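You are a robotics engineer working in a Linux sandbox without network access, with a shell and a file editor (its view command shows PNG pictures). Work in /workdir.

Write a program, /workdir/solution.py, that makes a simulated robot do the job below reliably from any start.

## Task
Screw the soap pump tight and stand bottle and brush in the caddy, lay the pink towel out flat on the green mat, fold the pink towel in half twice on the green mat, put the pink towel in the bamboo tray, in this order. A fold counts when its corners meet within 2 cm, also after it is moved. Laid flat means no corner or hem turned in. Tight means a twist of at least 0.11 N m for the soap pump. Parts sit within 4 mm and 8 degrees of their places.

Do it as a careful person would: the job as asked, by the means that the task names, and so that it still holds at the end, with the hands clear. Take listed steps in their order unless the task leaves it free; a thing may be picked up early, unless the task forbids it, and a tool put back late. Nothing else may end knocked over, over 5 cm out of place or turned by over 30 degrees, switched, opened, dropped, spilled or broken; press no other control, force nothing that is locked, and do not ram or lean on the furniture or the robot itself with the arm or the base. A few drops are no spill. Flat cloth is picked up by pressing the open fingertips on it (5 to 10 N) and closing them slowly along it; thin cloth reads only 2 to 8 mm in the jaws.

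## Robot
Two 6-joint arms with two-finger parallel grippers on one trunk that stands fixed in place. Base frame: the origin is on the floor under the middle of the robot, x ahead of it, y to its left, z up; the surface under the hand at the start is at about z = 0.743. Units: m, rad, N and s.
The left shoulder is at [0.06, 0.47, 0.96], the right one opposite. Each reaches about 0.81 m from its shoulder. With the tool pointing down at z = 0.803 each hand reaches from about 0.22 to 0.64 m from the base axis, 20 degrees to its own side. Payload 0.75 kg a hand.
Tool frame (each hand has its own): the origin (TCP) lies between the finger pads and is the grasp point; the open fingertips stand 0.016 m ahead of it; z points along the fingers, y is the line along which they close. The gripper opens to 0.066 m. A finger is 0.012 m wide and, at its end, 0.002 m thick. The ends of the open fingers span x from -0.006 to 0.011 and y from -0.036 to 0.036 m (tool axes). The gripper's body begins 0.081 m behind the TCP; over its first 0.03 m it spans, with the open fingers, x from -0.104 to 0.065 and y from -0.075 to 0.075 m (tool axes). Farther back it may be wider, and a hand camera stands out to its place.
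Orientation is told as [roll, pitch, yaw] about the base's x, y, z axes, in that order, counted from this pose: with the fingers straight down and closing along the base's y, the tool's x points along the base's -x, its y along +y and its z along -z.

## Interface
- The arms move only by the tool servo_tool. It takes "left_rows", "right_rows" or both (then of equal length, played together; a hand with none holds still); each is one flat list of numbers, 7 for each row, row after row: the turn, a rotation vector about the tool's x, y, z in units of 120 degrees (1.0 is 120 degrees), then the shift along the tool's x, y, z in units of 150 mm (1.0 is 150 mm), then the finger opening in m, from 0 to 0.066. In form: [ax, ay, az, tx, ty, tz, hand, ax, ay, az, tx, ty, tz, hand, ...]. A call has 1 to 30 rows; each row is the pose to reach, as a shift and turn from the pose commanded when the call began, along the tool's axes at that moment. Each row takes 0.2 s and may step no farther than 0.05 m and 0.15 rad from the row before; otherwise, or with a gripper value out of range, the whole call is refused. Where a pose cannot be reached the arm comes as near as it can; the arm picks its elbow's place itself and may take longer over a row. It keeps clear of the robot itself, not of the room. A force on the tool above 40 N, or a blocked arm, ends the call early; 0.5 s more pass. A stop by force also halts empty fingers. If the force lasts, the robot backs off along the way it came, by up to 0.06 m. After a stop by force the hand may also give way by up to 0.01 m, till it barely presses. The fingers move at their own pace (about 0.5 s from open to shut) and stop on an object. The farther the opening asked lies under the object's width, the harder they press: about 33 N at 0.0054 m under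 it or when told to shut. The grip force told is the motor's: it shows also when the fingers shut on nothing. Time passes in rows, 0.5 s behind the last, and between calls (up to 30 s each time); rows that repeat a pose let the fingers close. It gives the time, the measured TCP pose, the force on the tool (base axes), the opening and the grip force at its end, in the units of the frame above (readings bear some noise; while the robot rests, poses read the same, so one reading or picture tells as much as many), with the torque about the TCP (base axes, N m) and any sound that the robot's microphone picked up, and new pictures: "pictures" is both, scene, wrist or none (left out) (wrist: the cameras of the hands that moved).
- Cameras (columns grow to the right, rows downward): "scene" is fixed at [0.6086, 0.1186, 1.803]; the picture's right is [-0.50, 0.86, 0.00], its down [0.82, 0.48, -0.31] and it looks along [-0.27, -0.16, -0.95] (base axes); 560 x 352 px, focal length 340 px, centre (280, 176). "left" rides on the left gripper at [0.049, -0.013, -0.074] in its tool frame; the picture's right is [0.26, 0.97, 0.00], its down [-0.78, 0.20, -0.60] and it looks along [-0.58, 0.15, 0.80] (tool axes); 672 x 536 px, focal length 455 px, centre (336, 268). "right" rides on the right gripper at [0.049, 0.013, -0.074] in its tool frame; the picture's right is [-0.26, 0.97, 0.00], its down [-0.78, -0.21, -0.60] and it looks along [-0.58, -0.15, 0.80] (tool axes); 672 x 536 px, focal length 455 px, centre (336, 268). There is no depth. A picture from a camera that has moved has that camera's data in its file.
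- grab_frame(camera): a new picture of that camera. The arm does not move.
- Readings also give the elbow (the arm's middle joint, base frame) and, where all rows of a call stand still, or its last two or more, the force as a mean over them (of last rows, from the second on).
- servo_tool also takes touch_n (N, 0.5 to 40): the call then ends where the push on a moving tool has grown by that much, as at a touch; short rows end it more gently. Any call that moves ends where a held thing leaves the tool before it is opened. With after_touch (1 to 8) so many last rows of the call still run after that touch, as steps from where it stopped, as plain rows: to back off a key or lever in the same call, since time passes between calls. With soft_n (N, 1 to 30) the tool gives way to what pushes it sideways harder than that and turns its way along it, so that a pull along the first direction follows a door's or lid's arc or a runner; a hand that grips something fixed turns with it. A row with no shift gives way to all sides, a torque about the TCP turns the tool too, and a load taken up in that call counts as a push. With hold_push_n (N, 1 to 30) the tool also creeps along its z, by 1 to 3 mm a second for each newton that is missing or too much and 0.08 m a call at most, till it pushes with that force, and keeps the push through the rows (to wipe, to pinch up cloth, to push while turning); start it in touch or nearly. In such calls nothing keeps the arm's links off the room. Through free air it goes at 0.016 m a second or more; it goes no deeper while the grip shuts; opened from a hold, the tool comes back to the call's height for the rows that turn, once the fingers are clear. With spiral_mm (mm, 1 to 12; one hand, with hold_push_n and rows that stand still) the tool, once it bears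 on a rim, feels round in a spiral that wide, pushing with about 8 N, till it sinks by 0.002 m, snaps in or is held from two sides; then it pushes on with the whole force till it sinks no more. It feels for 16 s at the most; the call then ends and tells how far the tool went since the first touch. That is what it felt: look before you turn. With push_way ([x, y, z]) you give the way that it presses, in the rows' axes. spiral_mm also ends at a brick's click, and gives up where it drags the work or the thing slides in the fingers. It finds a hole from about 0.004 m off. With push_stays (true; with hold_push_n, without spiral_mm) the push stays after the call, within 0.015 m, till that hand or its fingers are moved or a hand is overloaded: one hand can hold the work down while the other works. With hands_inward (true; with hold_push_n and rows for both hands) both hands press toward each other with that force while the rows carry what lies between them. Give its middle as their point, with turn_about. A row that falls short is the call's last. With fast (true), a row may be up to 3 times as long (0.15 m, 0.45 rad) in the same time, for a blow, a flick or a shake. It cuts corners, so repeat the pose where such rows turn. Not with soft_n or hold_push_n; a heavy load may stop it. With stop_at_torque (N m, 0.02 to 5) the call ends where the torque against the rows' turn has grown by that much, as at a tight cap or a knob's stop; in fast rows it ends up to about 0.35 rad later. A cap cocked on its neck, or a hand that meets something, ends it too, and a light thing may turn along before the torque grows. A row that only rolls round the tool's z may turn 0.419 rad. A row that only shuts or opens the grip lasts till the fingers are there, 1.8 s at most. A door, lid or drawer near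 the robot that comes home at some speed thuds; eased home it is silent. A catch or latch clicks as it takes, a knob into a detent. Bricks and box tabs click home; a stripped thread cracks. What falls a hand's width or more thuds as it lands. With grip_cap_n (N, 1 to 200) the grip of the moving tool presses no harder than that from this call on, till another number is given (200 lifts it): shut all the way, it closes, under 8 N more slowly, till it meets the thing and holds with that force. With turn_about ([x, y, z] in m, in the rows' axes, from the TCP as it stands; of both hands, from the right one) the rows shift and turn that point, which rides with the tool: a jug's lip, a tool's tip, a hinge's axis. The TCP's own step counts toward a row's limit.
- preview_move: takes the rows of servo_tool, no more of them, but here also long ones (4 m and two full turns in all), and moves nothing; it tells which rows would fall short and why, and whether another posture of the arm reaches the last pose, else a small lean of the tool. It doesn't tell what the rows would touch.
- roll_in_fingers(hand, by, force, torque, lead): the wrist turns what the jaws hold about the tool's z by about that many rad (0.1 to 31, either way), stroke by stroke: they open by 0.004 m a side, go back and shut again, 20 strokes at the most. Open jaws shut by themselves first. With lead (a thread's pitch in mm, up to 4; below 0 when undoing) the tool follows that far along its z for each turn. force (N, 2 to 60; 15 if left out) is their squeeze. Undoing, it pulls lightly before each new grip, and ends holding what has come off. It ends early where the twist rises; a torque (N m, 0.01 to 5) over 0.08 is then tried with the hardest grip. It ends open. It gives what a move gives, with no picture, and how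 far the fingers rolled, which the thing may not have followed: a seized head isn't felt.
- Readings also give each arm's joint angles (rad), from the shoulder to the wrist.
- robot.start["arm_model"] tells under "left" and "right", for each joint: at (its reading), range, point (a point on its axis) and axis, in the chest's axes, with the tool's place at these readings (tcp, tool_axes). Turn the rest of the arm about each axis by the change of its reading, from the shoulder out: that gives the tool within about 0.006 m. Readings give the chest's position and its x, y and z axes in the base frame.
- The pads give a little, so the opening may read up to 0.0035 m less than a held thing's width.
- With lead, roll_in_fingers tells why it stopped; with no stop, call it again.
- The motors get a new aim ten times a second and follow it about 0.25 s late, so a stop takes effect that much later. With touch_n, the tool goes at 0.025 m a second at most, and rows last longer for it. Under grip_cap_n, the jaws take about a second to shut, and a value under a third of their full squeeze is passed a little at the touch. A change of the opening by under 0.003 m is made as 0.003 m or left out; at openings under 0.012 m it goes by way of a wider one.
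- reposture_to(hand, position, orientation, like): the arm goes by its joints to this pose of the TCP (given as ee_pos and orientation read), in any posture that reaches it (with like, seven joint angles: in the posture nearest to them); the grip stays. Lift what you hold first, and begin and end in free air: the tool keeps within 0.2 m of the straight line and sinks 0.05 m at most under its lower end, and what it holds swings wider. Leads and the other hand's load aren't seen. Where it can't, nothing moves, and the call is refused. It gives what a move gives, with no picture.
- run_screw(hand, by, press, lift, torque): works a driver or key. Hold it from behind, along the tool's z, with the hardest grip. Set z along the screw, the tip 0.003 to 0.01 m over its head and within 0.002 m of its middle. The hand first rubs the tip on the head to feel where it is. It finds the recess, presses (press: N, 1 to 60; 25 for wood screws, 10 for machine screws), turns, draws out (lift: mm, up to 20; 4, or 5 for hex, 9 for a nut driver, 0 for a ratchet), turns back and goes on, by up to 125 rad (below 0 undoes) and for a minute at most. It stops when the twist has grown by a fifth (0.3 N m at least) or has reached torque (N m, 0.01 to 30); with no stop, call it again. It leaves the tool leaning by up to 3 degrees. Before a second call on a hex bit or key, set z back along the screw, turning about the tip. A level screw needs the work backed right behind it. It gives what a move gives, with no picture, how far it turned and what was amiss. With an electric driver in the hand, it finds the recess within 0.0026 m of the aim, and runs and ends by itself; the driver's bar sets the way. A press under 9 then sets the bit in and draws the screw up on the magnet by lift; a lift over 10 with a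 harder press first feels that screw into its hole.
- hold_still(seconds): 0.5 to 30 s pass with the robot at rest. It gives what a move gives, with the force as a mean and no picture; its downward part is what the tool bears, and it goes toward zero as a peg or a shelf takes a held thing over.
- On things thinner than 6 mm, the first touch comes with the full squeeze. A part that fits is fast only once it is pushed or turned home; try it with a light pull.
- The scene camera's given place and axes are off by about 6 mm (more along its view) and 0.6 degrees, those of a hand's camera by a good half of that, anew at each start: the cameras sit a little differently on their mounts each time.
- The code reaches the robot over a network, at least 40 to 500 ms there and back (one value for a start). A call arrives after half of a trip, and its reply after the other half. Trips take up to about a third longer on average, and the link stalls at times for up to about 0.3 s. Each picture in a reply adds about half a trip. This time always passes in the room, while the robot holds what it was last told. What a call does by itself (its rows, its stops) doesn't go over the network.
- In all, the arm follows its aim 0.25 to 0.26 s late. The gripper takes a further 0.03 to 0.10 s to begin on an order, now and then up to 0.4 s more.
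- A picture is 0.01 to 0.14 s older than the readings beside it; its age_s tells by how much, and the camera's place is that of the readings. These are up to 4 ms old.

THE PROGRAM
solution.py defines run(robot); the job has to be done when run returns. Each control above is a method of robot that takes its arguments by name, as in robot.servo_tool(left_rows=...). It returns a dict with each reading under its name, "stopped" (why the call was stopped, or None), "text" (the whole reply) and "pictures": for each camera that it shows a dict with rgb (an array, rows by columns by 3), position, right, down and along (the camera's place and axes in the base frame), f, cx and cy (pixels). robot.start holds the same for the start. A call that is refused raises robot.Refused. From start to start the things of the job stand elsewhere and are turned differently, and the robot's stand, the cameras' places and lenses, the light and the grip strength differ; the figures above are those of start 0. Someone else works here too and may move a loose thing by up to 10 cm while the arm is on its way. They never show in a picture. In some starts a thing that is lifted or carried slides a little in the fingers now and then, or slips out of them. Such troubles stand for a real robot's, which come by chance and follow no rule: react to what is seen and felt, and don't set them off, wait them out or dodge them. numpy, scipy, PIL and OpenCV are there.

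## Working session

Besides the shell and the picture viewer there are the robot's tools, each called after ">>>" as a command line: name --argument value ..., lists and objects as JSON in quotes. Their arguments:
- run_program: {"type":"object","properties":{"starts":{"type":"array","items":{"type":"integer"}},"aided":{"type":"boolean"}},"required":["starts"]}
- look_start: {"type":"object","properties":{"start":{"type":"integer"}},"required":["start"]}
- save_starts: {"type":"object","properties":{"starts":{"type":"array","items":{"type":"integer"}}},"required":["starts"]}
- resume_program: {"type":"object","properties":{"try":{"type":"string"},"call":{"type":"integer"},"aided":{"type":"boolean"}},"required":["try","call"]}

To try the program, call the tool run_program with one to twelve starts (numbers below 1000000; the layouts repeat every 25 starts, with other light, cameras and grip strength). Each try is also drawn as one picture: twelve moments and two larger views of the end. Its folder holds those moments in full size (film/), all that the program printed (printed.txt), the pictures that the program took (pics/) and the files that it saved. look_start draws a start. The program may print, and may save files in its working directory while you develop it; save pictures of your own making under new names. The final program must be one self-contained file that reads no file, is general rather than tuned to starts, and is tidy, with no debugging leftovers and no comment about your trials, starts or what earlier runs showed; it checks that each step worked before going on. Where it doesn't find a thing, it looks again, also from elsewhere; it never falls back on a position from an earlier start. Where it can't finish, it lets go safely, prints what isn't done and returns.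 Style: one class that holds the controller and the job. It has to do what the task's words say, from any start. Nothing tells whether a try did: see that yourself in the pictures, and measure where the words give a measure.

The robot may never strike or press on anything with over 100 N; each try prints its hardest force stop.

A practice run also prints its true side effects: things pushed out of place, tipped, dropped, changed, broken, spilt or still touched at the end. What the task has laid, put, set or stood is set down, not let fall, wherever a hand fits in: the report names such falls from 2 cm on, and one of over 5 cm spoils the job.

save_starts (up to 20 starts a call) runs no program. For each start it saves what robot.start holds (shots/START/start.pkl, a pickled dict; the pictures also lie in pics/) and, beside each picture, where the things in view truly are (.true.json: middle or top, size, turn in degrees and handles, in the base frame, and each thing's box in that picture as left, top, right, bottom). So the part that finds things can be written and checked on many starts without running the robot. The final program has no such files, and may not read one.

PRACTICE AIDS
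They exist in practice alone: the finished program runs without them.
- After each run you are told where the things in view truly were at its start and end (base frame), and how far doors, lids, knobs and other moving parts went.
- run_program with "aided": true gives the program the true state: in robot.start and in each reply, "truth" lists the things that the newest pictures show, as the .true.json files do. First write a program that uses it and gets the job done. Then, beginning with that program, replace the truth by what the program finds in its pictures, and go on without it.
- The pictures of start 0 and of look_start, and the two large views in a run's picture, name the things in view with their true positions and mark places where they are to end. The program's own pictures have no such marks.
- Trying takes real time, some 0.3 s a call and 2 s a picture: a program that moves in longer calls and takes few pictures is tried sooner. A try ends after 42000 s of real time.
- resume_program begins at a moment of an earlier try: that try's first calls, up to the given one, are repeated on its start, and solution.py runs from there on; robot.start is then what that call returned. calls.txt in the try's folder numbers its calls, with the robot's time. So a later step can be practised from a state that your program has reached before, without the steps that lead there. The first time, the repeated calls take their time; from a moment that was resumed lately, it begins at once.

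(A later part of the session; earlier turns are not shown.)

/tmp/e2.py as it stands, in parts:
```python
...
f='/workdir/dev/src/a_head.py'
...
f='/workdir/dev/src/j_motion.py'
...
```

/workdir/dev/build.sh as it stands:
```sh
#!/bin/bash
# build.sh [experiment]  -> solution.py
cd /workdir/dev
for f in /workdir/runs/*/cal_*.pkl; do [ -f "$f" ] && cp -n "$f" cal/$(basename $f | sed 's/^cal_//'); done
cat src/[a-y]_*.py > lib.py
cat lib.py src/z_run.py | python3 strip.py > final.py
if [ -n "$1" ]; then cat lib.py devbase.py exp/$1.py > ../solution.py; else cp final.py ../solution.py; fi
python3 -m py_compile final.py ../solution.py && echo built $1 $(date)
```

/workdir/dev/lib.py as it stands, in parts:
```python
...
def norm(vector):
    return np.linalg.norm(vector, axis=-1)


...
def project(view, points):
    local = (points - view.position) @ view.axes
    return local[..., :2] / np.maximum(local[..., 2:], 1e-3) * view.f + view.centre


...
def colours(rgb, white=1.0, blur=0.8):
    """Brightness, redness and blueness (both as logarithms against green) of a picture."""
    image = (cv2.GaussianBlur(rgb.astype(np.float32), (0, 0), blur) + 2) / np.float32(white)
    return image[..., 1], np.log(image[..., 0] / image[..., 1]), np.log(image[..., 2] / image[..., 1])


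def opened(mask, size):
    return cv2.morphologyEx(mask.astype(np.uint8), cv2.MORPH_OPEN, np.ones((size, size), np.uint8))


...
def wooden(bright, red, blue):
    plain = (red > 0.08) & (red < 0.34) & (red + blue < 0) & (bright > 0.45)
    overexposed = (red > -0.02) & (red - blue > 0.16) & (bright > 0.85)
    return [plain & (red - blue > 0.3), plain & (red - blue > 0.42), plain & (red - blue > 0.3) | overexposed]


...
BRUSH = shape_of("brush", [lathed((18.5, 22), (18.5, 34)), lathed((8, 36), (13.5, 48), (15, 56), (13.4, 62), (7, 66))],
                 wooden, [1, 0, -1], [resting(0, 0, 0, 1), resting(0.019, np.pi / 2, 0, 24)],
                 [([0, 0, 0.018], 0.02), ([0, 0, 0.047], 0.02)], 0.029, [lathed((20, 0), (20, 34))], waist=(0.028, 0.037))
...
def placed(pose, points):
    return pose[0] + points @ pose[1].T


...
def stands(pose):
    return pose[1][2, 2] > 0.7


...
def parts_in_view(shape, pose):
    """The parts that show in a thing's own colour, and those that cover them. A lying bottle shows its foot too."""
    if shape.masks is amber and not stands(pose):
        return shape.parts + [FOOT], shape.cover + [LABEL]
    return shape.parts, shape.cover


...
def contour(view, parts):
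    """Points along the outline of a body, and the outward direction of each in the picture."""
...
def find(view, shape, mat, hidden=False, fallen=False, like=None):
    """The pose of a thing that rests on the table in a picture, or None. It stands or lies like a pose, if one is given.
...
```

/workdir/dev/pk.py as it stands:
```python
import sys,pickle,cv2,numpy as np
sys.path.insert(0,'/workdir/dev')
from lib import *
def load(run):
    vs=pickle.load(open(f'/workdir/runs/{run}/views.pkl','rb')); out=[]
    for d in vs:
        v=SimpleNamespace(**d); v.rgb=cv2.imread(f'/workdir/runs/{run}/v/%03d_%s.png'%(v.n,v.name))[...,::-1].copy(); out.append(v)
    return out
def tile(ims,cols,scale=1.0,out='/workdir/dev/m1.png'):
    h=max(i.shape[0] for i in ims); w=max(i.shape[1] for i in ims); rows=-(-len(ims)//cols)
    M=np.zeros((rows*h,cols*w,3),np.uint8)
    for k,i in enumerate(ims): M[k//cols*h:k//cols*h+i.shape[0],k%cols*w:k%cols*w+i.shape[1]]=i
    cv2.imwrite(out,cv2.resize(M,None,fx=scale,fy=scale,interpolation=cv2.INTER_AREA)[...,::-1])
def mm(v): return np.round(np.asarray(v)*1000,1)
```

```bash
cd /workdir/dev; cat src/p_towel.py | sed -n 330,567p; cat src/z_run.py
```

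```text
    def lift_edge(self, sheet, side):
        """Takes the near (-1) or far (1) long edge by its two corners. Returns the way along it."""
        along = unit(sheet.corners[side, 1] - sheet.corners[side, -1])
        outward = side * np.cross(along, UP)
        grips = {hand: self.edge_grip(hand, sheet.corners[side, SIDE[hand]] - SIDE[hand] * INSET * along, outward)
                 for hand in HANDS}
        self.come_over(grips)
        if not self.pinch(grips):
            self.trace({hand: [grip.middles[-1] + 0.008 * UP] for hand, grip in grips.items()})
            self.release_cloth(dict.fromkeys(HANDS, outward), 0.04, 0.03)
            raise RuntimeError("the towel's corners could not be picked up")
        self.tw()
        return along

    def lay_again(self, sheet, side):
        """Lifts the towel by the two free corners of a long edge, so that whatever is turned in falls open."""
        along = self.lift_edge(sheet, side)
        span = min(norm(self.fingertip("left") - self.fingertip("right")) + 0.02, TOWEL[1] + 0.008 - 2 * INSET)
        swing = about_z(self.mat[2] + np.pi / 2 - heading(along))
        self.lay_out(side, span, 0.012, 0.255, {hand: swing @ self.unleaned(hand) for hand in HANDS})

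    def spread_towel(self):
        """Returns the towel once it lies flat on the mat."""
        side, lifts_left = 1, 0
        for _ in range(10):
            sheet = self.survey()
            if lies_flat(sheet) and np.all(np.abs(sheet.points - self.on_mat(0, 0))[:, :2] < MAT_HALF + 0.004):
                return sheet
            sides = [one for one in (side, -side) if has_open_edge(sheet, one)]
            if sides and lifts_left:
                self.lay_again(sheet, sides[0])
                side, lifts_left = -sides[0], lifts_left - 1
            else:
                self.shake_out(sheet)
                side, lifts_left = 1, 4
        raise RuntimeError("the towel does not come to lie flat")

    def drop_towel(self):
        """After a step has failed: lowers what the hands still hold onto the mat, and lets go."""
        holding = [hand for hand in HANDS if self.arm[hand].opening == 0]
        for hand in HANDS:
            if hand not in holding:
                self.set_fingers(hand, OPEN)
                self.rise(hand)
                self.park(hand)
        if holding:
            spots = {hand: self.on_mat(0, SIDE[hand] * (0.03 + 0.05 * len(holding))) for hand in holding}
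            self.rise(*holding)
            self.turn_down({hand: spot + 0.3 * UP for hand, spot in spots.items()})
            self.trace({hand: [spot + 0.05 * UP] for hand, spot in spots.items()})
            self.release_cloth({hand: SIDE[hand] * level(np.pi / 2) for hand in holding}, OPEN)

    # ------------------------------------------------------------ folding the towel

    def inspect_fold(self, bases, ways, layers):
        """Looks down on the corners of a fold, whose lowest layer is expected at these places.

        Returns for each the corner of all layers together, the top layer's gap to it both ways, and their spread."""
        corners = {}
        for hand, view in self.inspect(bases).items():
            base = at_height(bases[hand], MAT_Z + 0.75 * layers * LAYER)
            top, outer = stack_corner(view, base - 0.005 * ways[hand].sum(0), ways[hand])
            seen, known = ways[hand] @ (outer - top), ways[hand] @ (base - top)
            gap = np.where(seen > layers * LAYER / 2, seen, np.minimum(known, seen))
            self.say("gap", hand, view.n, [mm(v).tolist() for v in (top, outer, base, seen, known, norm(gap))]); self.mark("check")
            corners[hand] = SimpleNamespace(outer=outer, gap=gap, spread=corner_spread(view, outer, ways[hand], top, base))
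        return corners

    def fold_long(self, sheet):
        """Carries the far corners over onto the near ones, which are drawn along a little. Returns their places.

        The upper layer ends a little short on the left, since the second fold lays it on the inside."""
        first = self.lift_edge(sheet, 1)
        along = unit(sheet.corners[-1, 1] - sheet.corners[-1, -1])
        across, paths = np.cross(along, UP), {}
        middle = (sheet.corners[-1, 1] + sheet.corners[-1, -1]) / 2 + (0.011 if self.laid_by > 0 else 0.002) * across
        for hand in HANDS:
            start = self.fingertip(hand)
            end = middle + (SIDE[hand] * (0.2145 - INSET) - 0.0055) * along + (0.0395 + 0.0015 * SIDE[hand]) * across
            paths[hand] = [at_height(start + share * (end - start), MAT_Z + height)
                           for share, height in ((0.3, 0.085), (0.55, 0.095), (0.8, 0.06), (0.95, 0.028), (1, 0.018))]
        swing = about_z(heading(along) - heading(first))
        self.carry_cloth(paths, {hand: [swing @ self.unleaned(hand)] * 5 for hand in HANDS}, 0.02)
        self.release_cloth(dict.fromkeys(HANDS, -across), 0.05)
        corners = self.inspect_fold({hand: middle + SIDE[hand] * TOWEL[1] / 2 * along for hand in HANDS},
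                                    {hand: np.array([-across, SIDE[hand] * along]) for hand in HANDS}, 2)
        if any(abs(corner.gap[0]) > 0.015 or norm(corner.gap) > 0.021 for corner in corners.values()):
            raise RuntimeError("the corners of the first fold do not meet")
        return {hand: corner.outer for hand, corner in corners.items()}

    def fold_across(self, corners):
        """Carries the left end of the doubled towel over onto its right end. Returns the place of its four corners."""
        along = unit(corners["left"] - corners["right"])
        across = np.cross(along, UP)
        grips = {"left": self.edge_grip("left", corners["left"] + 0.055 * across - 0.002 * along, along, roll=0.17, layer=2)}
        self.park("right")
        self.come_over(grips)
        if not self.pinch(grips):
            raise RuntimeError("the towel could not be picked up")
        axes = self.unleaned("left")
        apex = np.array([self.fingertip("left")[0], 0.235, MAT_Z + 0.22])
        self.carry_cloth({"left": [at_height(self.fingertip("left"), MAT_Z + 0.14), apex, apex - 0.06 * along - 0.02 * UP]},
                         {"left": [axes] * 3}, 0.025)
        base = sheet_of(cloth_map([self.look("scene")], MAT_Z + LAYER)[0] & (GRID[..., 1] < 0.06))
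        ways, axes = -base.axes.T[[1, 0]], about_z(heading(base.axes[:, 1]) - heading(along)) @ axes
        corner = base.corners[-1, -1] + 0.003 * ways.sum(0)
        self.say("base", mm(corner), mm(base.size)); self.mark("apex")
        end = at_height(corner - np.array([0.0465, 0.055]) @ ways, MAT_Z + 0.028)
        self.carry_cloth({"left": [end - 0.03 * ways[0] + 0.025 * UP, end, end]}, {"left": [axes] * 3}, 0.02)
        self.follow({"left": [self.arm["left"].goal]})
        self.release_cloth({"left": ways[0]}, self.width("left") + 0.03, 0.027)
        self.park("left")
        corner = self.inspect_fold({"right": corner}, {"right": ways}, 4)["right"]
        apart = max(norm(corner.gap), corner.spread)
        if apart > CORNERS_MEET:
            raise RuntimeError(f"the corners of the folded towel lie {1000 * apart:.0f} mm apart")
        return corner.outer

    # ------------------------------------------------------------ putting the towel away

    def find_tray(self):
        """The middle of the tray's floor, and its axes with x pointing away from the robot."""
        if not (self.notice(self.look("scene"), TRAY)
                or self.notice(self.watch("right", self.on_mat(0, -0.39), 0.45, 0.1, 0.0), TRAY)):
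            raise RuntimeError("the bamboo tray was not found")
        origin, frame = self.things[TRAY.name]
        return origin + 0.006 * UP, about_z(wrap(heading(frame[:, 0]), np.pi))

    def take_stack(self, sheet, corner):
        """Sets the fingers on the mat on both sides of the four corners, slides them up to the hems, and gathers them."""
        inward = unit(sheet.axes[:, 0] + sheet.axes[:, 1])
        middles = at_height(corner, MAT_Z) + np.outer([0.02, 0.032], inward)
        axes = self.pinch_axes("right", middles[1], heading(inward) + np.pi / 2, margin=0.008)
        grip = SimpleNamespace(middles=middles + 0.005 * abs(axes[2, 0]) * UP, axes=axes, span=OPEN,
                               lift=0.025 * (UP + 0.3 * inward), firm=0.4)
        self.say("corner", mm(corner), mm(grip.middles[-1]), axes[:, 2]); self.mark("before")
        self.come_over({"right": grip})
        if not self.pinch({"right": grip}):
            raise RuntimeError("the folded towel could not be picked up")
        beyond_fingers = pink_mask(self.look("right"))[:int(project(self.arm["right"].camera, FINGERTIP)[1])]
        self.say("beyond", beyond_fingers.sum())
        if beyond_fingers.sum() > 20000:
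            raise RuntimeError("the lowest layer of the towel stayed on the mat")
        return grip

    def stow(self, corner):
        """Lifts the folded towel by its four corners and lays it in the tray, the open end away from the robot."""
        sheet = self.survey(4)
        if sheet.area > 0.31 * TOWEL.prod():
            raise RuntimeError("the towel's layers do not lie on each other")
        floor, frame = self.find_tray()
        grip = self.take_stack(sheet, corner)
        here, swing = at_height(grip.middles[-1], MAT_Z), frame @ about_z(np.pi / 2) @ sheet.axes.T
        pull, drop = unit(here - sheet.middle), 0.135 + norm(here - sheet.middle)
        pitched = turn(0.45 * np.cross(pull, UP)) @ grip.axes
        self.carry_cloth({"right": [here - 0.04 * pull + 0.14 * UP, here - 0.06 * pull + (drop + 0.04) * UP]},
                         {"right": [pitched] * 2}, 0.025)
        self.mark("hanging")
        middle = floor + frame @ [-0.01, 0.003, 0]
        end = middle + swing @ (grip.middles[-1] - sheet.middle)
        path = [at_height(end, floor[2] + height) - back * swing @ pull
                for back, height in ((drop, drop + 0.04), (drop - 0.005, drop - 0.005), (0.1, 0.105), (0.03, 0.035))]
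        self.carry_cloth({"right": path + [end + 0.006 * UP]}, {"right": [swing @ pitched] * 3 + [swing @ grip.axes] * 2}, 0.025)
        self.mark("over")
        self.slide_fingers({"right": [end + 0.004 * UP] * 5}, 0.058)
        self.rise("right")
        self.check_stowed(middle + swing @ (corner - sheet.middle), floor, frame)

    def check_stowed(self, corner, floor, frame):
        """Makes sure that the corners still meet and that all of the towel lies within the tray's rim."""
        view, ways = self.inspect({"right": corner})["right"], np.array([frame[:, 0], -frame[:, 1]])
        top, outer = stack_corner(view, corner - 0.005 * ways.sum(0), ways)
        self.say("gap tray", view.n, [mm(v).tolist() for v in (top, outer, corner, ways @ (outer - top), norm(outer - top))]); self.mark("moved")
        self.say("creases", creased_share(view, top, ways))
        apart = max(norm(outer - top), corner_spread(view, outer, ways, top))
        if apart > CORNERS_MEET:
            raise RuntimeError(f"the corners of the towel in the tray lie {1000 * apart:.0f} mm apart")
        if creased_share(view, top, ways) > 0.045:
            raise RuntimeError("a layer of the folded towel has turned over")
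        middle = at_height(outer, floor[2] + 0.008)
        if self.doubts < 4 and not shows_all_layers(self.watch("right", middle, 0.22, 1.0, 1.0), middle):
            self.doubts += 1
            raise RuntimeError("the lowest corner of the towel in the tray does not show")
        self.rise("right")
        sheet = self.survey(4)
        if self.notice(self.look("scene"), TRAY, track=True):
            floor, frame = self.things[TRAY.name]
        reach = np.percentile(np.abs((sheet.points - floor) @ frame)[:, :2], 99.5, axis=0)
        self.say("reach", mm(reach))
        if np.any(sheet.size > TOWEL[::-1] / 2 + [0.018, 0.035]) or np.any(reach > TRAY_HALF + 0.008):
            raise RuntimeError("the towel does not lie folded within the tray")

    def put_towel_away(self):
        self.steps_done = 3
        sheet = self.spread_towel()
        self.steps_done = 4
        self.note_flat()  #dev
        corner = self.fold_across(self.fold_long(sheet))
        self.steps_done = 5
        self.stow(corner)
        self.steps_done = 6

    # ------------------------------------------------------------ the whole job

    def persist(self, recover, step, *arguments, attempts=8):
        """Does a step. Where it fails, gets the hands free and begins the step anew."""
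        for attempt in range(1, attempts + 1):
            self.retrying = attempt > 1
            try:
                return step(*arguments)
            except Exception as failure:
                self.trouble(failure)  #dev
                print(f"Attempt {attempt} to {STEPS[self.steps_done]} failed: {failure}.")
                try:
                    recover()
                except Exception:
                    self.stand_down()
        raise RuntimeError(f"{attempts} attempts have failed")

    def stand_down(self):
        """Opens both hands, and takes them up and out of the way."""
        self.cargo = None
        for hand in HANDS:
            with suppress(Exception):
                self.set_fingers(hand, OPEN)
                self.rise(hand)
                self.park(hand)

    def work(self):
        try:
            self.persist(self.stand_down, self.calibrate, attempts=2)
            self.fill_caddy()
            self.persist(self.drop_towel, self.put_towel_away, attempts=16)
            print("The job is done.")
        except Exception as failure:
            self.stand_down()
            print(f"Stopped: {failure}. Not done: {'; '.join(STEPS[self.steps_done:])}.")


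def run(robot):
    Job(robot).work()
```

```bash
cd /workdir; ls runs | tail -30; for s in 1102 1108; do echo == $s; grep -v "^ *$" runs/042_start$s/log.txt | cut -c1-230 | grep -n -A28 "DROP" | tail -50; done
```

```text
038_start906
038_start907
038_start908
038_start909
038_start919
039_start805
040_start1011
040_start1012
040_start1013
040_start1014
040_start1015
040_start1016
040_start1017
040_start1018
040_start1019
040_start1020
040_start1021
040_start1022
042_start1100
042_start1101
042_start1102
042_start1103
042_start1104
042_start1105
042_start1106
042_start1107
042_start1108
042_start1109
042_start1110
042_start1114
== 1102
77-[326.6]   see soap bottle with its pump [318.8, 93.6, 743.0] tilt 0 err [2.8, 0.6, -0.0] q 0.00 
78-[329.0]   see soap bottle with its pump [318.2, 94.1, 743.0] tilt 0 err [2.2, 1.1, -0.0] q 1.00 
79-[330.0]   see soap bottle with its pump [318.1, 94.3, 743.0] tilt 0 err [2.1, 1.3, -0.0] q 1.00 
80-[332.7]   see soap bottle with its pump [318.4, 94.1, 745.3] tilt 0 err [2.4, 1.0, 2.3] q 1.00 
81-[335.8] grip soap bottle with its pump 31.1 [ -0.7  -0.9 116.9]
82-[340.6]   see soap bottle with its pump [351.4, 358.5, 819.4] tilt 0 err [-1.6, 2.6, 0.4] q 0.73 moved [-0.4, 0.0, -1.1]
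83-[340.6]   see caddy [317.4, 328.2, 738.8] tilt 0 err [-0.6, 1.2, -1.2] q 1.00 moved [-0.9, 0.1, -1.0]
84-[342.0]   see soap bottle with its pump [345.5, 327.9, 787.1] tilt 0 err [-0.4, 2.1, 0.1] q 0.83 moved [0.1, -0.1, -0.7]
85-[342.0]   see caddy [317.4, 328.2, 739.1] tilt 0 err [-0.6, 1.2, -0.9] q 1.00 moved [-0.1, 0.0, 0.3]
86-[346.3] settled [-0.1  0.5  0.5]
87-[355.1]   see soap bottle with its pump [349.2, 326.9, 749.0] tilt 0 err [-0.2, 2.1, -1.0] q 0.94 moved [-0.6, 0.4, -0.1]
88-[355.1]   see caddy [317.1, 328.2, 738.8] tilt 0 err [-0.9, 1.2, -1.2] q 0.99 moved [-0.3, 0.1, -0.3]
89-[355.1] sunk [-2.2  0.4 23.8]
90-[359.1]   see soap bottle with its pump [347.1, 327.6, 746.5] tilt 0 err [-0.9, 1.6, -3.5] q 0.94 moved [0.0, 0.3, -0.3]
91-[359.1] IN soap bottle with its pump
92-[361.8]   see caddy with the bottle [316.7, 327.9, 738.8] tilt 0 err [-1.3, 0.9, -1.2] q 1.00 
93-[363.1]   see brush [370.9, 416.3, 740.0] tilt 0 err [-2.1, 0.3, 0.0] q 0.00 
94-[367.4]   see brush [371.4, 417.9, 740.0] tilt 0 err [-1.6, 1.9, 0.0] q 0.97 
95-[368.4]   see brush [371.4, 418.0, 740.0] tilt 0 err [-1.6, 2.0, 0.0] q 0.99 
96-[370.7]   see brush [371.6, 417.8, 743.5] tilt 0 err [-1.4, 1.8, 3.5] q 0.96 
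97-[374.2] grip brush 28.4 [13.6 -0.3 59.9]
98:[374.2] DROP brush seat 7/14 [283.3, 402.9, 790.0]
99-[381.4] FELL [[0.313, 0.467, 0.759], 90, 159.0] width 0.0
100-[381.4] RETRY RuntimeError('the brush slipped from the fingers') ['stand_in_caddy', 'stand_in_caddy', 'seat', 'carry', 'carry', 'check_hold']
101-[381.4] TOWEL [[632, -345, 743], [689, -262, 743], [626, -123, 743], [663, -326, 806]] 0.21 0.81 tips [[286, 401, 835], [268, -583, 1071]] [0.0, 66.0]
102-[387.1]   see caddy with the bottle [316.7, 328.3, 738.8] tilt 0 err [-1.4, 1.3, -1.2] q 1.00 
103-[388.5]   see brush [302.1, 439.2, 759.0] tilt 90 err [-0.1, 3.4, -0.0] q 0.00 
104-[393.2]   see brush [300.5, 440.1, 759.0] tilt 90 err [-1.0, 4.0, -0.0] q 0.75 
105-[394.2]   see brush [300.3, 439.9, 759.0] tilt 90 err [-1.2, 3.8, -0.0] q 0.76 
106-[396.7]   see brush [300.8, 439.5, 759.9] tilt 90 err [-0.6, 3.4, 0.9] q 0.68 
107-[400.2] grip brush 36.0 [30.   0.8  6.5]
108-[418.0]   see brush NONE
109-[421.4]   see brush [329.0, 192.4, 762.0] tilt 90 err [1.3, -0.9, 0.0] q 0.00 
110-[424.7]   see brush NONE
111-[426.9]   see brush NONE
112-[428.2]   see brush NONE
113-[430.2]   see brush NONE
114-[431.7]   see brush NONE
115-[433.4]   see brush NONE
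116-[435.4]   see brush [332.0, 192.3, 762.0] tilt 90 err [3.8, -1.5, -0.0] q 0.00 
117-[436.8]   see brush NONE
118-[438.6]   see brush NONE
119-[440.4]   see brush NONE
120-[440.4] RETRY RuntimeError('the brush was not found') ['stand_in_caddy', 'stand_in_caddy', 'set_upright', 'locate']
121-[440.4] TOWEL [[632, -345, 743], [689, -262, 743], [626, -123, 743], [663, -326, 806]] 0.21 0.81 tips [[401, 104, 942], [268, -583, 1071]] [66.0, 66.0]
122-[444.2]   see caddy with the bottle [317.4, 327.4, 738.8] tilt 0 err [-0.6, 0.4, -1.2] q 1.00 
123-[445.8]   see brush NONE
124-[449.4]   see brush [329.5, 192.9, 762.0] tilt 90 err [1.9, -0.3, 0.0] q 0.00 
125-[452.7]   see brush NONE
126-[454.9]   see brush NONE
== 1108
53-[230.9]   see soap pump [418.3, 90.6, 762.3] tilt 103 err [-4.6, 2.1, -5.7] q 0.46 
54-[232.6]   see soap pump [418.2, 90.9, 762.3] tilt 103 err [-4.8, 2.4, -5.7] q 0.75 
55-[234.2]   see soap pump [418.2, 90.6, 762.2] tilt 103 err [-5.7, -8.4, -5.8] q 0.55 
56-[235.8]   see soap pump [418.2, 90.6, 762.3] tilt 103 err [-4.7, 2.2, -5.7] q 0.73 
57-[235.8] RETRY RuntimeError('the soap pump could not be approached') ['screw_on_pump', 'put_on_pump', 'set_upright', 'lay_outward', 'take']
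58-[235.8] TOWEL [[625, -350, 743], [683, -265, 743], [605, -134, 743], [668, -305, 811]] 0.18 0.824 tips [[415, 91, 820], [270, -587, 1063]] [47.9, 65.9]
59-[243.1]   see soap bottle [297.4, 38.7, 743.0] tilt 0 err [-4.6, -0.3, -0.0] q 0.00 
60-[245.6]   see soap pump [417.9, 90.3, 762.5] tilt 103 err [-5.9, -8.4, -5.5] q 0.00 
61-[250.0]   see soap pump [418.1, 90.7, 762.2] tilt 103 err [-5.7, -8.4, -5.8] q 0.72 
62-[251.6]   see soap pump [418.4, 91.0, 762.2] tilt 103 err [-5.5, -8.1, -5.8] q 0.74 
63-[254.9]   see soap pump [427.6, 94.6, 749.3] tilt 103 err [3.4, -5.4, -18.7] q 0.41 
64-[261.4] grip soap pump 30.8 [13.3  1.  17.5]
65-[271.3]   see soap pump [335.4, 189.1, 762.5] tilt 103 err [-4.5, 1.3, -4.5] q 0.00 
66-[277.0]   see soap pump [335.4, 189.2, 763.1] tilt 103 err [-4.4, 1.6, -3.9] q 0.66 
67-[284.3] grip soap pump 31.7 [12.5 -1.  13.6]
68-[298.1]   see soap pump [447.2, 110.8, 743.0] tilt 0 err [-3.8, 0.2, 0.5] q 0.00 
69-[303.0]   see soap pump [447.6, 111.8, 743.0] tilt 0 err [-3.7, 1.3, 0.5] q 0.91 
70-[304.0]   see soap pump [447.6, 112.2, 743.0] tilt 0 err [-3.6, 1.7, 0.5] q 0.93 
71-[306.7]   see soap pump [447.6, 112.1, 742.5] tilt 0 err [-3.7, 1.6, 0.0] q 0.98 
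72-[310.0] grip soap pump 31.4 [-0.6  1.  20.3]
--
124:[478.5] DROP brush seat 5/11 [253.0, 390.1, 881.9]
125-[484.4] FELL [[0.207, 0.377, 0.759], 90, 87.0] width 0.0
126-[484.4] RETRY RuntimeError('the brush slipped from the fingers') ['stand_in_caddy', 'stand_in_caddy', 'seat', 'carry', 'carry', 'check_hold']
127-[484.4] TOWEL [[625, -350, 743], [683, -265, 743], [605, -134, 743], [668, -305, 811]] 0.18 0.824 tips [[251, 390, 926], [269, -584, 1066]] [0.0, 65.7]
128-[488.2]   see caddy with the bottle [286.2, 319.7, 738.8] tilt 0 err [-4.8, -0.3, -1.2] q 0.98 
129-[490.2]   see brush NONE
130-[492.9]   see brush NONE
131-[495.3]   see brush NONE
132-[496.9]   see brush NONE
133-[499.0]   see brush NONE
134-[500.6]   see brush NONE
135-[502.4]   see brush NONE
136-[504.1]   see brush NONE
137-[505.9]   see brush NONE
138-[507.6]   see brush NONE
139-[507.6] RETRY RuntimeError('the brush was not found') ['stand_in_caddy', 'stand_in_caddy', 'set_upright', 'locate']
140-[507.6] TOWEL [[625, -350, 743], [683, -265, 743], [605, -134, 743], [668, -305, 811]] 0.18 0.824 tips [[403, 106, 947], [269, -584, 1067]] [65.7, 65.7]
141-[511.7]   see caddy with the bottle [286.3, 319.5, 738.8] tilt 0 err [-4.7, -0.5, -1.2] q 0.98 
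142-[513.8]   see brush NONE
143-[516.5]   see brush NONE
144-[518.9]   see brush NONE
145-[520.5]   see brush NONE
146-[522.6]   see brush NONE
147-[524.2]   see brush NONE
148-[526.0]   see brush NONE
149-[527.7]   see brush NONE
150-[529.5]   see brush NONE
151-[531.3]   see brush NONE
152-[531.3] RETRY RuntimeError('the brush was not found') ['stand_in_caddy', 'stand_in_caddy', 'set_upright', 'locate']
```

```bash
cd /workdir; cat dev/devbase.py; cat /tmp/r41.py
```

```text
# ======================= development only =======================
import pickle, time, os, sys
np.set_printoptions(precision=4,suppress=True,linewidth=170)
def mm(v): return np.round(np.asarray(v)*1000,1)
OPTIONS={}
class TimeUp(BaseException): pass
class Dev(Job):
    cap=4500; cycle=0; bugs=0; depth=.036
    def __init__(self,robot):
        self.resumed=robot.start['time_s']>0.5
        self.t0=time.time(); self.lags=[]; self.views=[]; self.verbose=False
        if self.resumed:
            s0=pickle.load(open('/workdir/shots/0/start.pkl','rb')); real=robot.start
            robot.start={**s0,**real,'pictures':s0['pictures'],'arm_model':s0['arm_model']}
        super().__init__(robot)
        try: self.variant=int(os.getcwd().split('start')[-1])
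        except Exception: self.variant=0
        self.key='%.4f_%.4f_%.1f'%(robot.start['left_ee_pos'][0],robot.start['right_ee_pos'][1],robot.start['pictures'].get('scene',{}).get('f',0))
        self.truths={t['name']:t for t in robot.start.get('truth',[])}
    def say(self,*a):
        with open('log.txt','a') as f: print('[%5.1f]'%self.reading['time_s'],*a,file=f)
        if a and str(a[0]).isupper() and a[0]!='TOWEL': print('[%5.1f r%4.0f]'%(self.reading['time_s'],time.time()-self.t0),*a,flush=True)
    def truth(self,name,cam='scene'):
        if cam: self.look(cam)
        return self.truths.get(name)
    def look(self,name):
        v=super().look(name)
        for t in self.reading.get('truth',[]): self.truths[t['name']]=t
        d={k:w for k,w in vars(v).items() if k!='rgb'}; d['t']=self.reading['time_s']; d['truth']=self.reading.get('truth'); d['n']=len(self.views)
        d['pose']={h:self.pose(h) for h in HANDS}; d['white']=self.white.get(name); d['mat']=self.mat; d['width']={h:self.width(h) for h in HANDS}
        os.makedirs('v',exist_ok=True); cv2.imwrite('v/%03d_%s.png'%(d['n'],name),v.rgb[...,::-1]); self.views.append(d); v.n=d['n']
        pickle.dump(self.views,open('views.pkl','wb')); return v
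    def follow(self,paths,openings=None,free=True,**o):
        if time.time()-self.t0>self.cap: raise TimeUp()
        before={h:self.read_joints(h) for h in paths}
        s=super().follow(paths,openings,free,**o)
        for h in paths:
            a=self.arm[h]
            if not s and not o and free: self.lags.append((h,before[h],self.read_joints(h),a.command.copy(),a.way.copy(),np.array(paths[h][-2] if len(paths[h])>1 else before[h])-paths[h][-1]))
            if self.verbose or s: self.say(h,len(paths[h]),'at',mm(self.pose(h)[0]),'err',mm(self.pose(h)[0]-forward(a.links,paths[h][-1])[0]),'F',self.reading[h+'_contact_force'],'w',mm(self.width(h)),(s or '')[:200])
        return s
    def state(self,name):
        pickle.dump({k:v for k,v in vars(self).items() if k not in('variant','robot','reading','t0','views','lags','resumed')},open(name+'.pkl','wb')); self.say('state',name,'time',self.reading['time_s'])
    def restore(self,path): vars(self).update(pickle.load(open('/workdir/runs/'+path+'.pkl','rb')))
    def adopt(self,path,sync=HANDS):
        self.restore(path)
        for h in HANDS:
            a=self.arm[h]; q=self.read_joints(h); a.goal=self.joints(h); a.command=q-sag_and_friction(a.links,q)[0]; a.way=np.zeros(6); a.bias*=0
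            a.opening=self.width(h) if self.width(h)>.02 else 0.
            if h in sync: self.resync(h)
    def quick(self):
        f='/workdir/dev/cal/'+self.key+'.pkl'
        if os.path.exists(f):
            c=pickle.load(open(f,'rb')); self.mat,self.scene_error,self.white=c[:3]
            for h in HANDS:
                self.resync(h); self.arm[h].offset,self.arm[h].camera=c[3][h]; self.arm[h].goal=self.arm[h].goal+self.arm[h].offset
            self.follow({h:self.line(h,at_height(self.goal(h)[0],1.05)) for h in HANDS}); self.park(*HANDS)
        else:
            self.calibrate()
            pickle.dump((self.mat,self.scene_error,self.white,{h:(self.arm[h].offset,self.arm[h].camera) for h in HANDS}),open('cal_'+self.key+'.pkl','wb'))
        self.say('mat',self.mat)
    def tw(self):
        t=self.truth('pink towel')
        if t: self.say('TOWEL',np.int32(mm(t['own_corners'])).tolist(),t['lies_open'],t['top_z'],'tips',[np.int32(mm(self.pose(h)[0]+self.pose(h)[1]@FINGERTIP)).tolist() for h in HANDS],[float(mm(self.width(h))) for h in HANDS])
        return t
    def mark(self,name):
        t=self.truth('pink towel')
        if t: self.say('@'+name,[np.round(mm(t['own_corners']),1).tolist(),{h:mm(self.pose(h)[0]+self.pose(h)[1]@FINGERTIP).tolist() for h in HANDS},{h:float(mm(self.width(h))) for h in HANDS}])
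    def true_pose(self,shape):
        t=self.truths.get({'brush':'nail brush','caddy':'stone caddy',FILLED.name:'stone caddy','tray':'bamboo tray',DISPENSER.name:'soap bottle'}.get(shape.name,shape.name))
        return t
    def seen(self,shape,pose,quality=None,before=None):
        t=self.true_pose(shape)
        if pose is None: self.say('  see',shape.name,'NONE'); return
        c=placed(pose,np.array({'soap pump':[.0055,0,.0215],'caddy':[0,0,.017],FILLED.name:[0,0,.017],'brush':[0,0,.033],'tray':[0,0,.011]}.get(shape.name,[0,0,.054])))
        self.say('  see',shape.name,mm(pose[0]).tolist(),'tilt %.0f'%np.degrees(np.arccos(np.clip(pose[1][2,2],-1,1))),'err',t and mm(c-t['centre']).tolist(),'' if quality is None else 'q %.2f'%quality,'' if before is None else 'moved %s'%mm(pose[0]-before[0]).tolist())
    def truth_line(self,*shapes):
        if not self.truths: return
        self.look('left'); self.say('  true',*[(s.name[-5:],np.int32(mm(t['centre'])).tolist(),t['yaw'],t['tilt']) for s in shapes for t in [self.true_pose(s)] if t],'F',self.reading['left_contact_force'],'T',self.reading['left_ft_torque'])
    def option(self,name,*values):
        v=values[OPTIONS.get(name,lambda n,c:0)(self.variant,self.cycle)%len(values)]; self.say('option',name,v); return v
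    def pushing(self): return self.variant%3!=2
    def tail(self):
        return ' | '.join(l for l in self.reading['text'].split('\n') if not l.startswith(('left_','right_','chest','time_s','truth')))[:500]
    def done(self): pickle.dump(self.lags,open('lags.pkl','wb'))
    order=None
    def note_flat(self):
        t=self.truth('pink towel')
        if t:
            C=np.array(t['own_corners']); self.order=[int(np.argmax(C[:,:2]@w)) for w in ([-1,-1],[1,-1],[1,1],[-1,1])]
            self.say('FLAT',t['lies_open'],self.laid_by); self.say('order',self.order); self.mark('flat')
        self.state('flat%d'%self.cycle)
    def report(self,name):
        t=self.truth('pink towel')
        if not t or not self.order: return
        C=np.array(t['own_corners'])[self.order]; D=norm(C[:,None,:2]-C[:,:2])
        if name=='FOLD1': self.say(name,np.int32(mm([C[2]-C[3],C[1]-C[0]])).tolist())
        else: self.say(name,mm(D.max()),np.int32(mm(C-C[0])).tolist())
    def fold_long(self,*a):
        try: return super().fold_long(*a)
        finally: self.report('FOLD1'); self.state('fold1_%d'%self.cycle)
    def fold_across(self,*a):
        try: self.corner=super().fold_across(*a); return self.corner
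        finally: self.report('FOLD2'); self.state('fold2_%d'%self.cycle)
    def stow(self,*a):
        try: return super().stow(*a)
        finally: self.report('TRAY')
    def trouble(self,e):
        import traceback
        self.say('RETRY',repr(e),[f.name for f in traceback.extract_tb(e.__traceback__)][1:]); self.tw()
        if self.steps_done>=3: self.cycle+=1
        if not isinstance(e,RuntimeError):
            self.bugs+=1; self.say('BUG',traceback.format_exc()[-700:])
            if self.bugs>1: raise TimeUp()
    def probe(self,name,spot):
        axes=tool_axes(self.outward('right',spot)); rows=[]
        self.trace({'right':[spot+.06*UP,spot+.034*UP]},{'right':[axes]*2},openings={'right':.014})
        for height in np.arange(.028 if name!='floor' else .01,-.013,-.003):
            self.trace({'right':[spot+height*UP]},{'right':[axes]},.008,free=False)
            rest=placed(self.pose('right'),FINGERTIP)[2]-spot[2]; rows.append([float(mm(height)),float(mm(rest)),self.reading['right_contact_force'][2]])
            if rest-height>.009: break
        self.say('probe',name,[mm(spot).tolist(),rows]); self.trace({'right':[spot+.06*UP]},{'right':[axes]})
    def side_looks(self,top,outer,floor,frame):
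        yaw=heading(frame[:,0]); self.say('side',[mm(floor).tolist(),round(float(yaw),3)])
        for distance,slant,bearing in ((.22,.95,1.5+yaw),(.17,.85,2.7)):
            try: self.say('sideview',self.watch('right',outer,distance,slant,bearing).n)
            except RuntimeError: pass
        c=at_height(top,floor[2]); self.travel('right',c+.15*UP,tool_axes(self.outward('right',c)))
        for name,d in (('corner',[-.022,.022,0]),('edge',[-.022,.11,0]),('middle',[-.15,.08,0])): self.probe(name,c+frame@d)
        if self.variant%2: self.probe('floor',at_height(floor+frame@[.128,0,0],floor[2]))
        self.rise('right'); self.mark('patted')
Failure=RuntimeError
import sys; sys.path.insert(0,'/workdir/dev')
from replay import *
def over(v,shape,pose,R=.045,S=300,text=''):
    c=placed(pose,shape.middle); p=project(v,c); r=R*v.f/norm(c-v.position); s=S/(2*r)
    M=np.array([[s,0,S/2-s*p[0]],[0,s,S/2-s*p[1]]]); im=cv2.warpAffine(np.uint8(np.clip(v.rgb*2.2,0,255)),M,(S,S),flags=cv2.INTER_CUBIC)
    pts,_=contour(v,[placed(pose,q) for q in shape.parts])
    for q in project(v,pts): cv2.circle(im,tuple(np.int32(M@np.r_[q,1]).tolist()),1,(255,255,0),-1)
    cv2.putText(im,text,(4,16),0,.55,(255,255,255),2); return im
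if __name__=='__main__':
    j=Replay('040_start1014'); j.retrying=True; ims=[]
    v=j.at(105); j.notice(v,PUMP); P=j.things[PUMP.name]; ims.append(over(v,PUMP,P,text='105'))
    for n,op in ((109,.048),(117,OPEN),(121,.048),(129,OPEN),(133,.048)):
        v=j.at(n,op); p,q=fit_outline(v,PUMP,P,CLOSE_BY); ims.append(over(v,PUMP,p,text='%d track q %.2f'%(n,q))); print(n,j.q['left'].round(2),mm(p[0]-P[0]))
    for n in (105,117,129):
        v=j.at(n); find(v,PUMP,j.mat)
        for o,p,q in find.fits[:2]: ims.append(over(v,PUMP,p,text='%d o%.2f q%.2f'%(n,o,q)))
    for n in (105,117,129):
        v=j.at(n); b,r,bl=colours(v.rgb,v.white,.7); c=np.int32(project(v,placed(P,PUMP.middle)))
        ms=[opened(m,5)[c[1]-75:c[1]+75,c[0]-75:c[0]+75] for m in black(b,r,bl)]
        ims.append(np.repeat(cv2.resize(np.uint8(sum(ms)*40),(300,300),interpolation=0)[...,None],3,2))
    tile(ims,6,.85)
```

```bash
cd /workdir/dev; cat > /tmp/s1.py <<'E'
import sys; sys.path.insert(0,'/workdir/dev')
from pk import *
run=sys.argv[1]; t0,t1=float(sys.argv[2]),float(sys.argv[3]); vs=[v for v in load(run) if t0<=v.t<=t1]
ims=[]
for v in vs[:12]:
    im=v.rgb.copy(); cv2.putText(im,'%d t%.0f'%(v.n,v.t),(6,30),0,1,(255,0,0),2); ims.append(im)
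tile(ims,4,.6); print([(v.n,v.name) for v in vs])
E
python3 /tmp/s1.py 042_start1102 410 441
```

```text
[(74, 'left'), (75, 'scene'), (76, 'left'), (77, 'left'), (78, 'left'), (79, 'left'), (80, 'left'), (81, 'left'), (82, 'left'), (83, 'left'), (84, 'left'), (85, 'left'), (86, 'scene')]
```

View /workdir/dev/m1.png

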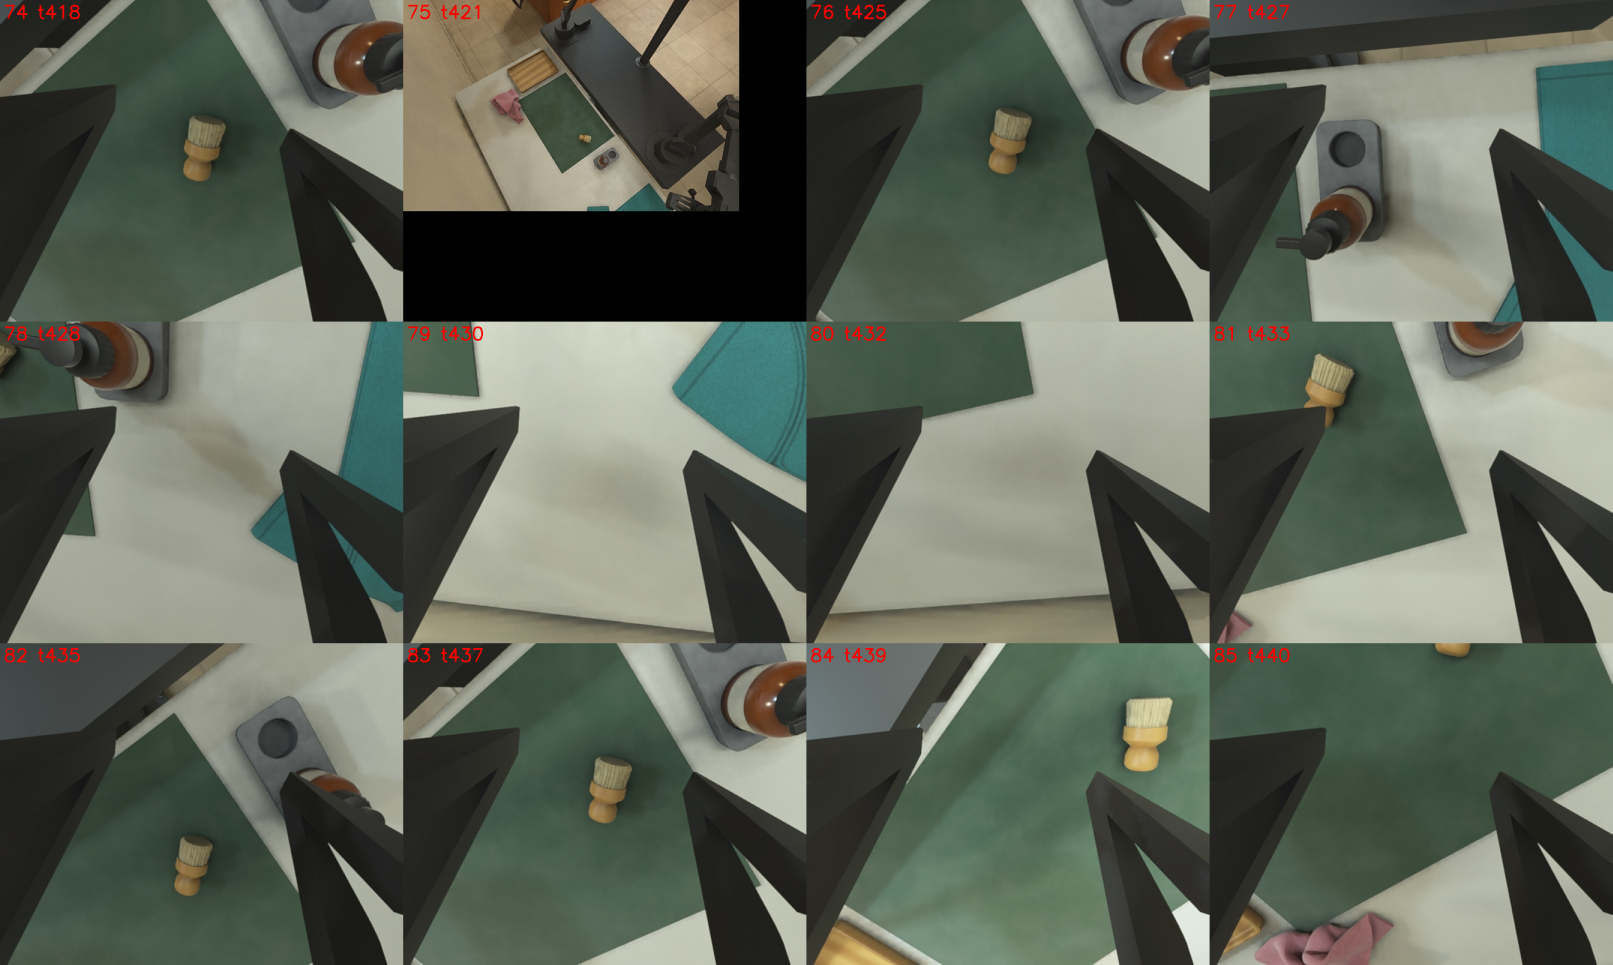

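```bash
cd /workdir/dev; ./build.sh >/dev/null; cat > /tmp/s2.py <<'E'
import sys; sys.path.insert(0,'/workdir/dev')
from pk import *
def over(v,shape,pose,R=.055,S=300,text=''):
    c=placed(pose,shape.middle); p=project(v,c); r=R*v.f/norm(c-v.position); s=S/(2*r)
    M=np.array([[s,0,S/2-s*p[0]],[0,s,S/2-s*p[1]]]); im=cv2.warpAffine(np.uint8(np.clip(v.rgb*1.3,0,255)),M,(S,S),flags=cv2.INTER_CUBIC)
    pts,_=contour(v,[placed(pose,q) for q in parts_in_view(shape,pose)[0]])
    for q in project(v,pts): cv2.circle(im,tuple(np.int32(M@np.r_[q,1]).tolist()),1,(0,255,255),-1)
    cv2.putText(im,text,(4,16),0,.55,(255,255,255),2); return im
if __name__=='__main__':
    vs=load('042_start1102'); ims=[]
    for n in (74,76,82,83,84):
        v=vs[n]; p=find(v,BRUSH,v.mat,False,True); print(n,p is not None,[(round(o,2),round(q,2),stands(p)) for o,p,q in find.fits])
        for o,p,q in sorted(find.fits,key=lambda f:-f[0]-2*f[2])[:2]: ims.append(over(v,BRUSH,p,text='%d o%.2f q%.2f'%(n,o,q)))
        b,r,bl=colours(v.rgb,v.white,.7); c=np.int32(project(v,np.array([.351,.17,.762])))
        ms=[opened(m,5)[c[1]-75:c[1]+75,c[0]-75:c[0]+75] for m in wooden(b,r,bl)]
        ims.append(cv2.resize(np.uint8(np.dstack(ms)*255),(300,300),interpolation=0))
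        ims.append(cv2.resize(np.uint8(np.repeat(np.clip((r-bl)*200+60,0,255)[c[1]-75:c[1]+75,c[0]-75:c[0]+75,None],3,2)),(300,300),interpolation=0))
    tile(ims,6,.85)
E
python3 /tmp/s2.py
```

```text
74 False [(np.float64(0.68), np.float64(0.46), np.True_), (np.float64(0.59), np.float64(0.43), np.True_), (np.float64(0.72), np.float64(0.56), np.False_), (np.float64(0.67), np.float64(0.52), np.False_), (np.float64(0.64), np.float64(0.45), np.False_), (np.float64(0.62), np.float64(0.42), np.False_)]
76 False [(np.float64(0.69), np.float64(0.46), np.True_), (np.float64(0.6), np.float64(0.5), np.True_), (np.float64(0.73), np.float64(0.49), np.False_), (np.float64(0.67), np.float64(0.46), np.False_), (np.float64(0.64), np.float64(0.46), np.False_), (np.float64(0.63), np.float64(0.51), np.False_)]
82 True [(np.float64(0.66), np.float64(0.52), np.True_), (np.float64(0.68), np.float64(0.61), np.False_), (np.float64(0.64), np.float64(0.49), np.False_), (np.float64(0.63), np.float64(0.5), np.False_), (np.float64(0.6), np.float64(0.46), np.False_)]
83 False [(np.float64(0.7), np.float64(0.47), np.True_), (np.float64(0.67), np.float64(0.49), np.True_), (np.float64(0.59), np.float64(0.46), np.True_), (np.float64(0.73), np.float64(0.48), np.False_), (np.float64(0.68), np.float64(0.46), np.False_), (np.float64(0.67), np.float64(0.51), np.False_), (np.float64(0.66), np.float64(0.39), np.False_)]
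84 False [(np.float64(0.65), np.float64(0.31), np.True_), (np.float64(0.86), np.float64(0.39), np.False_), (np.float64(0.75), np.float64(0.46), np.False_), (np.float64(0.72), np.float64(0.49), np.False_), (np.float64(0.71), np.float64(0.28), np.False_)]
```

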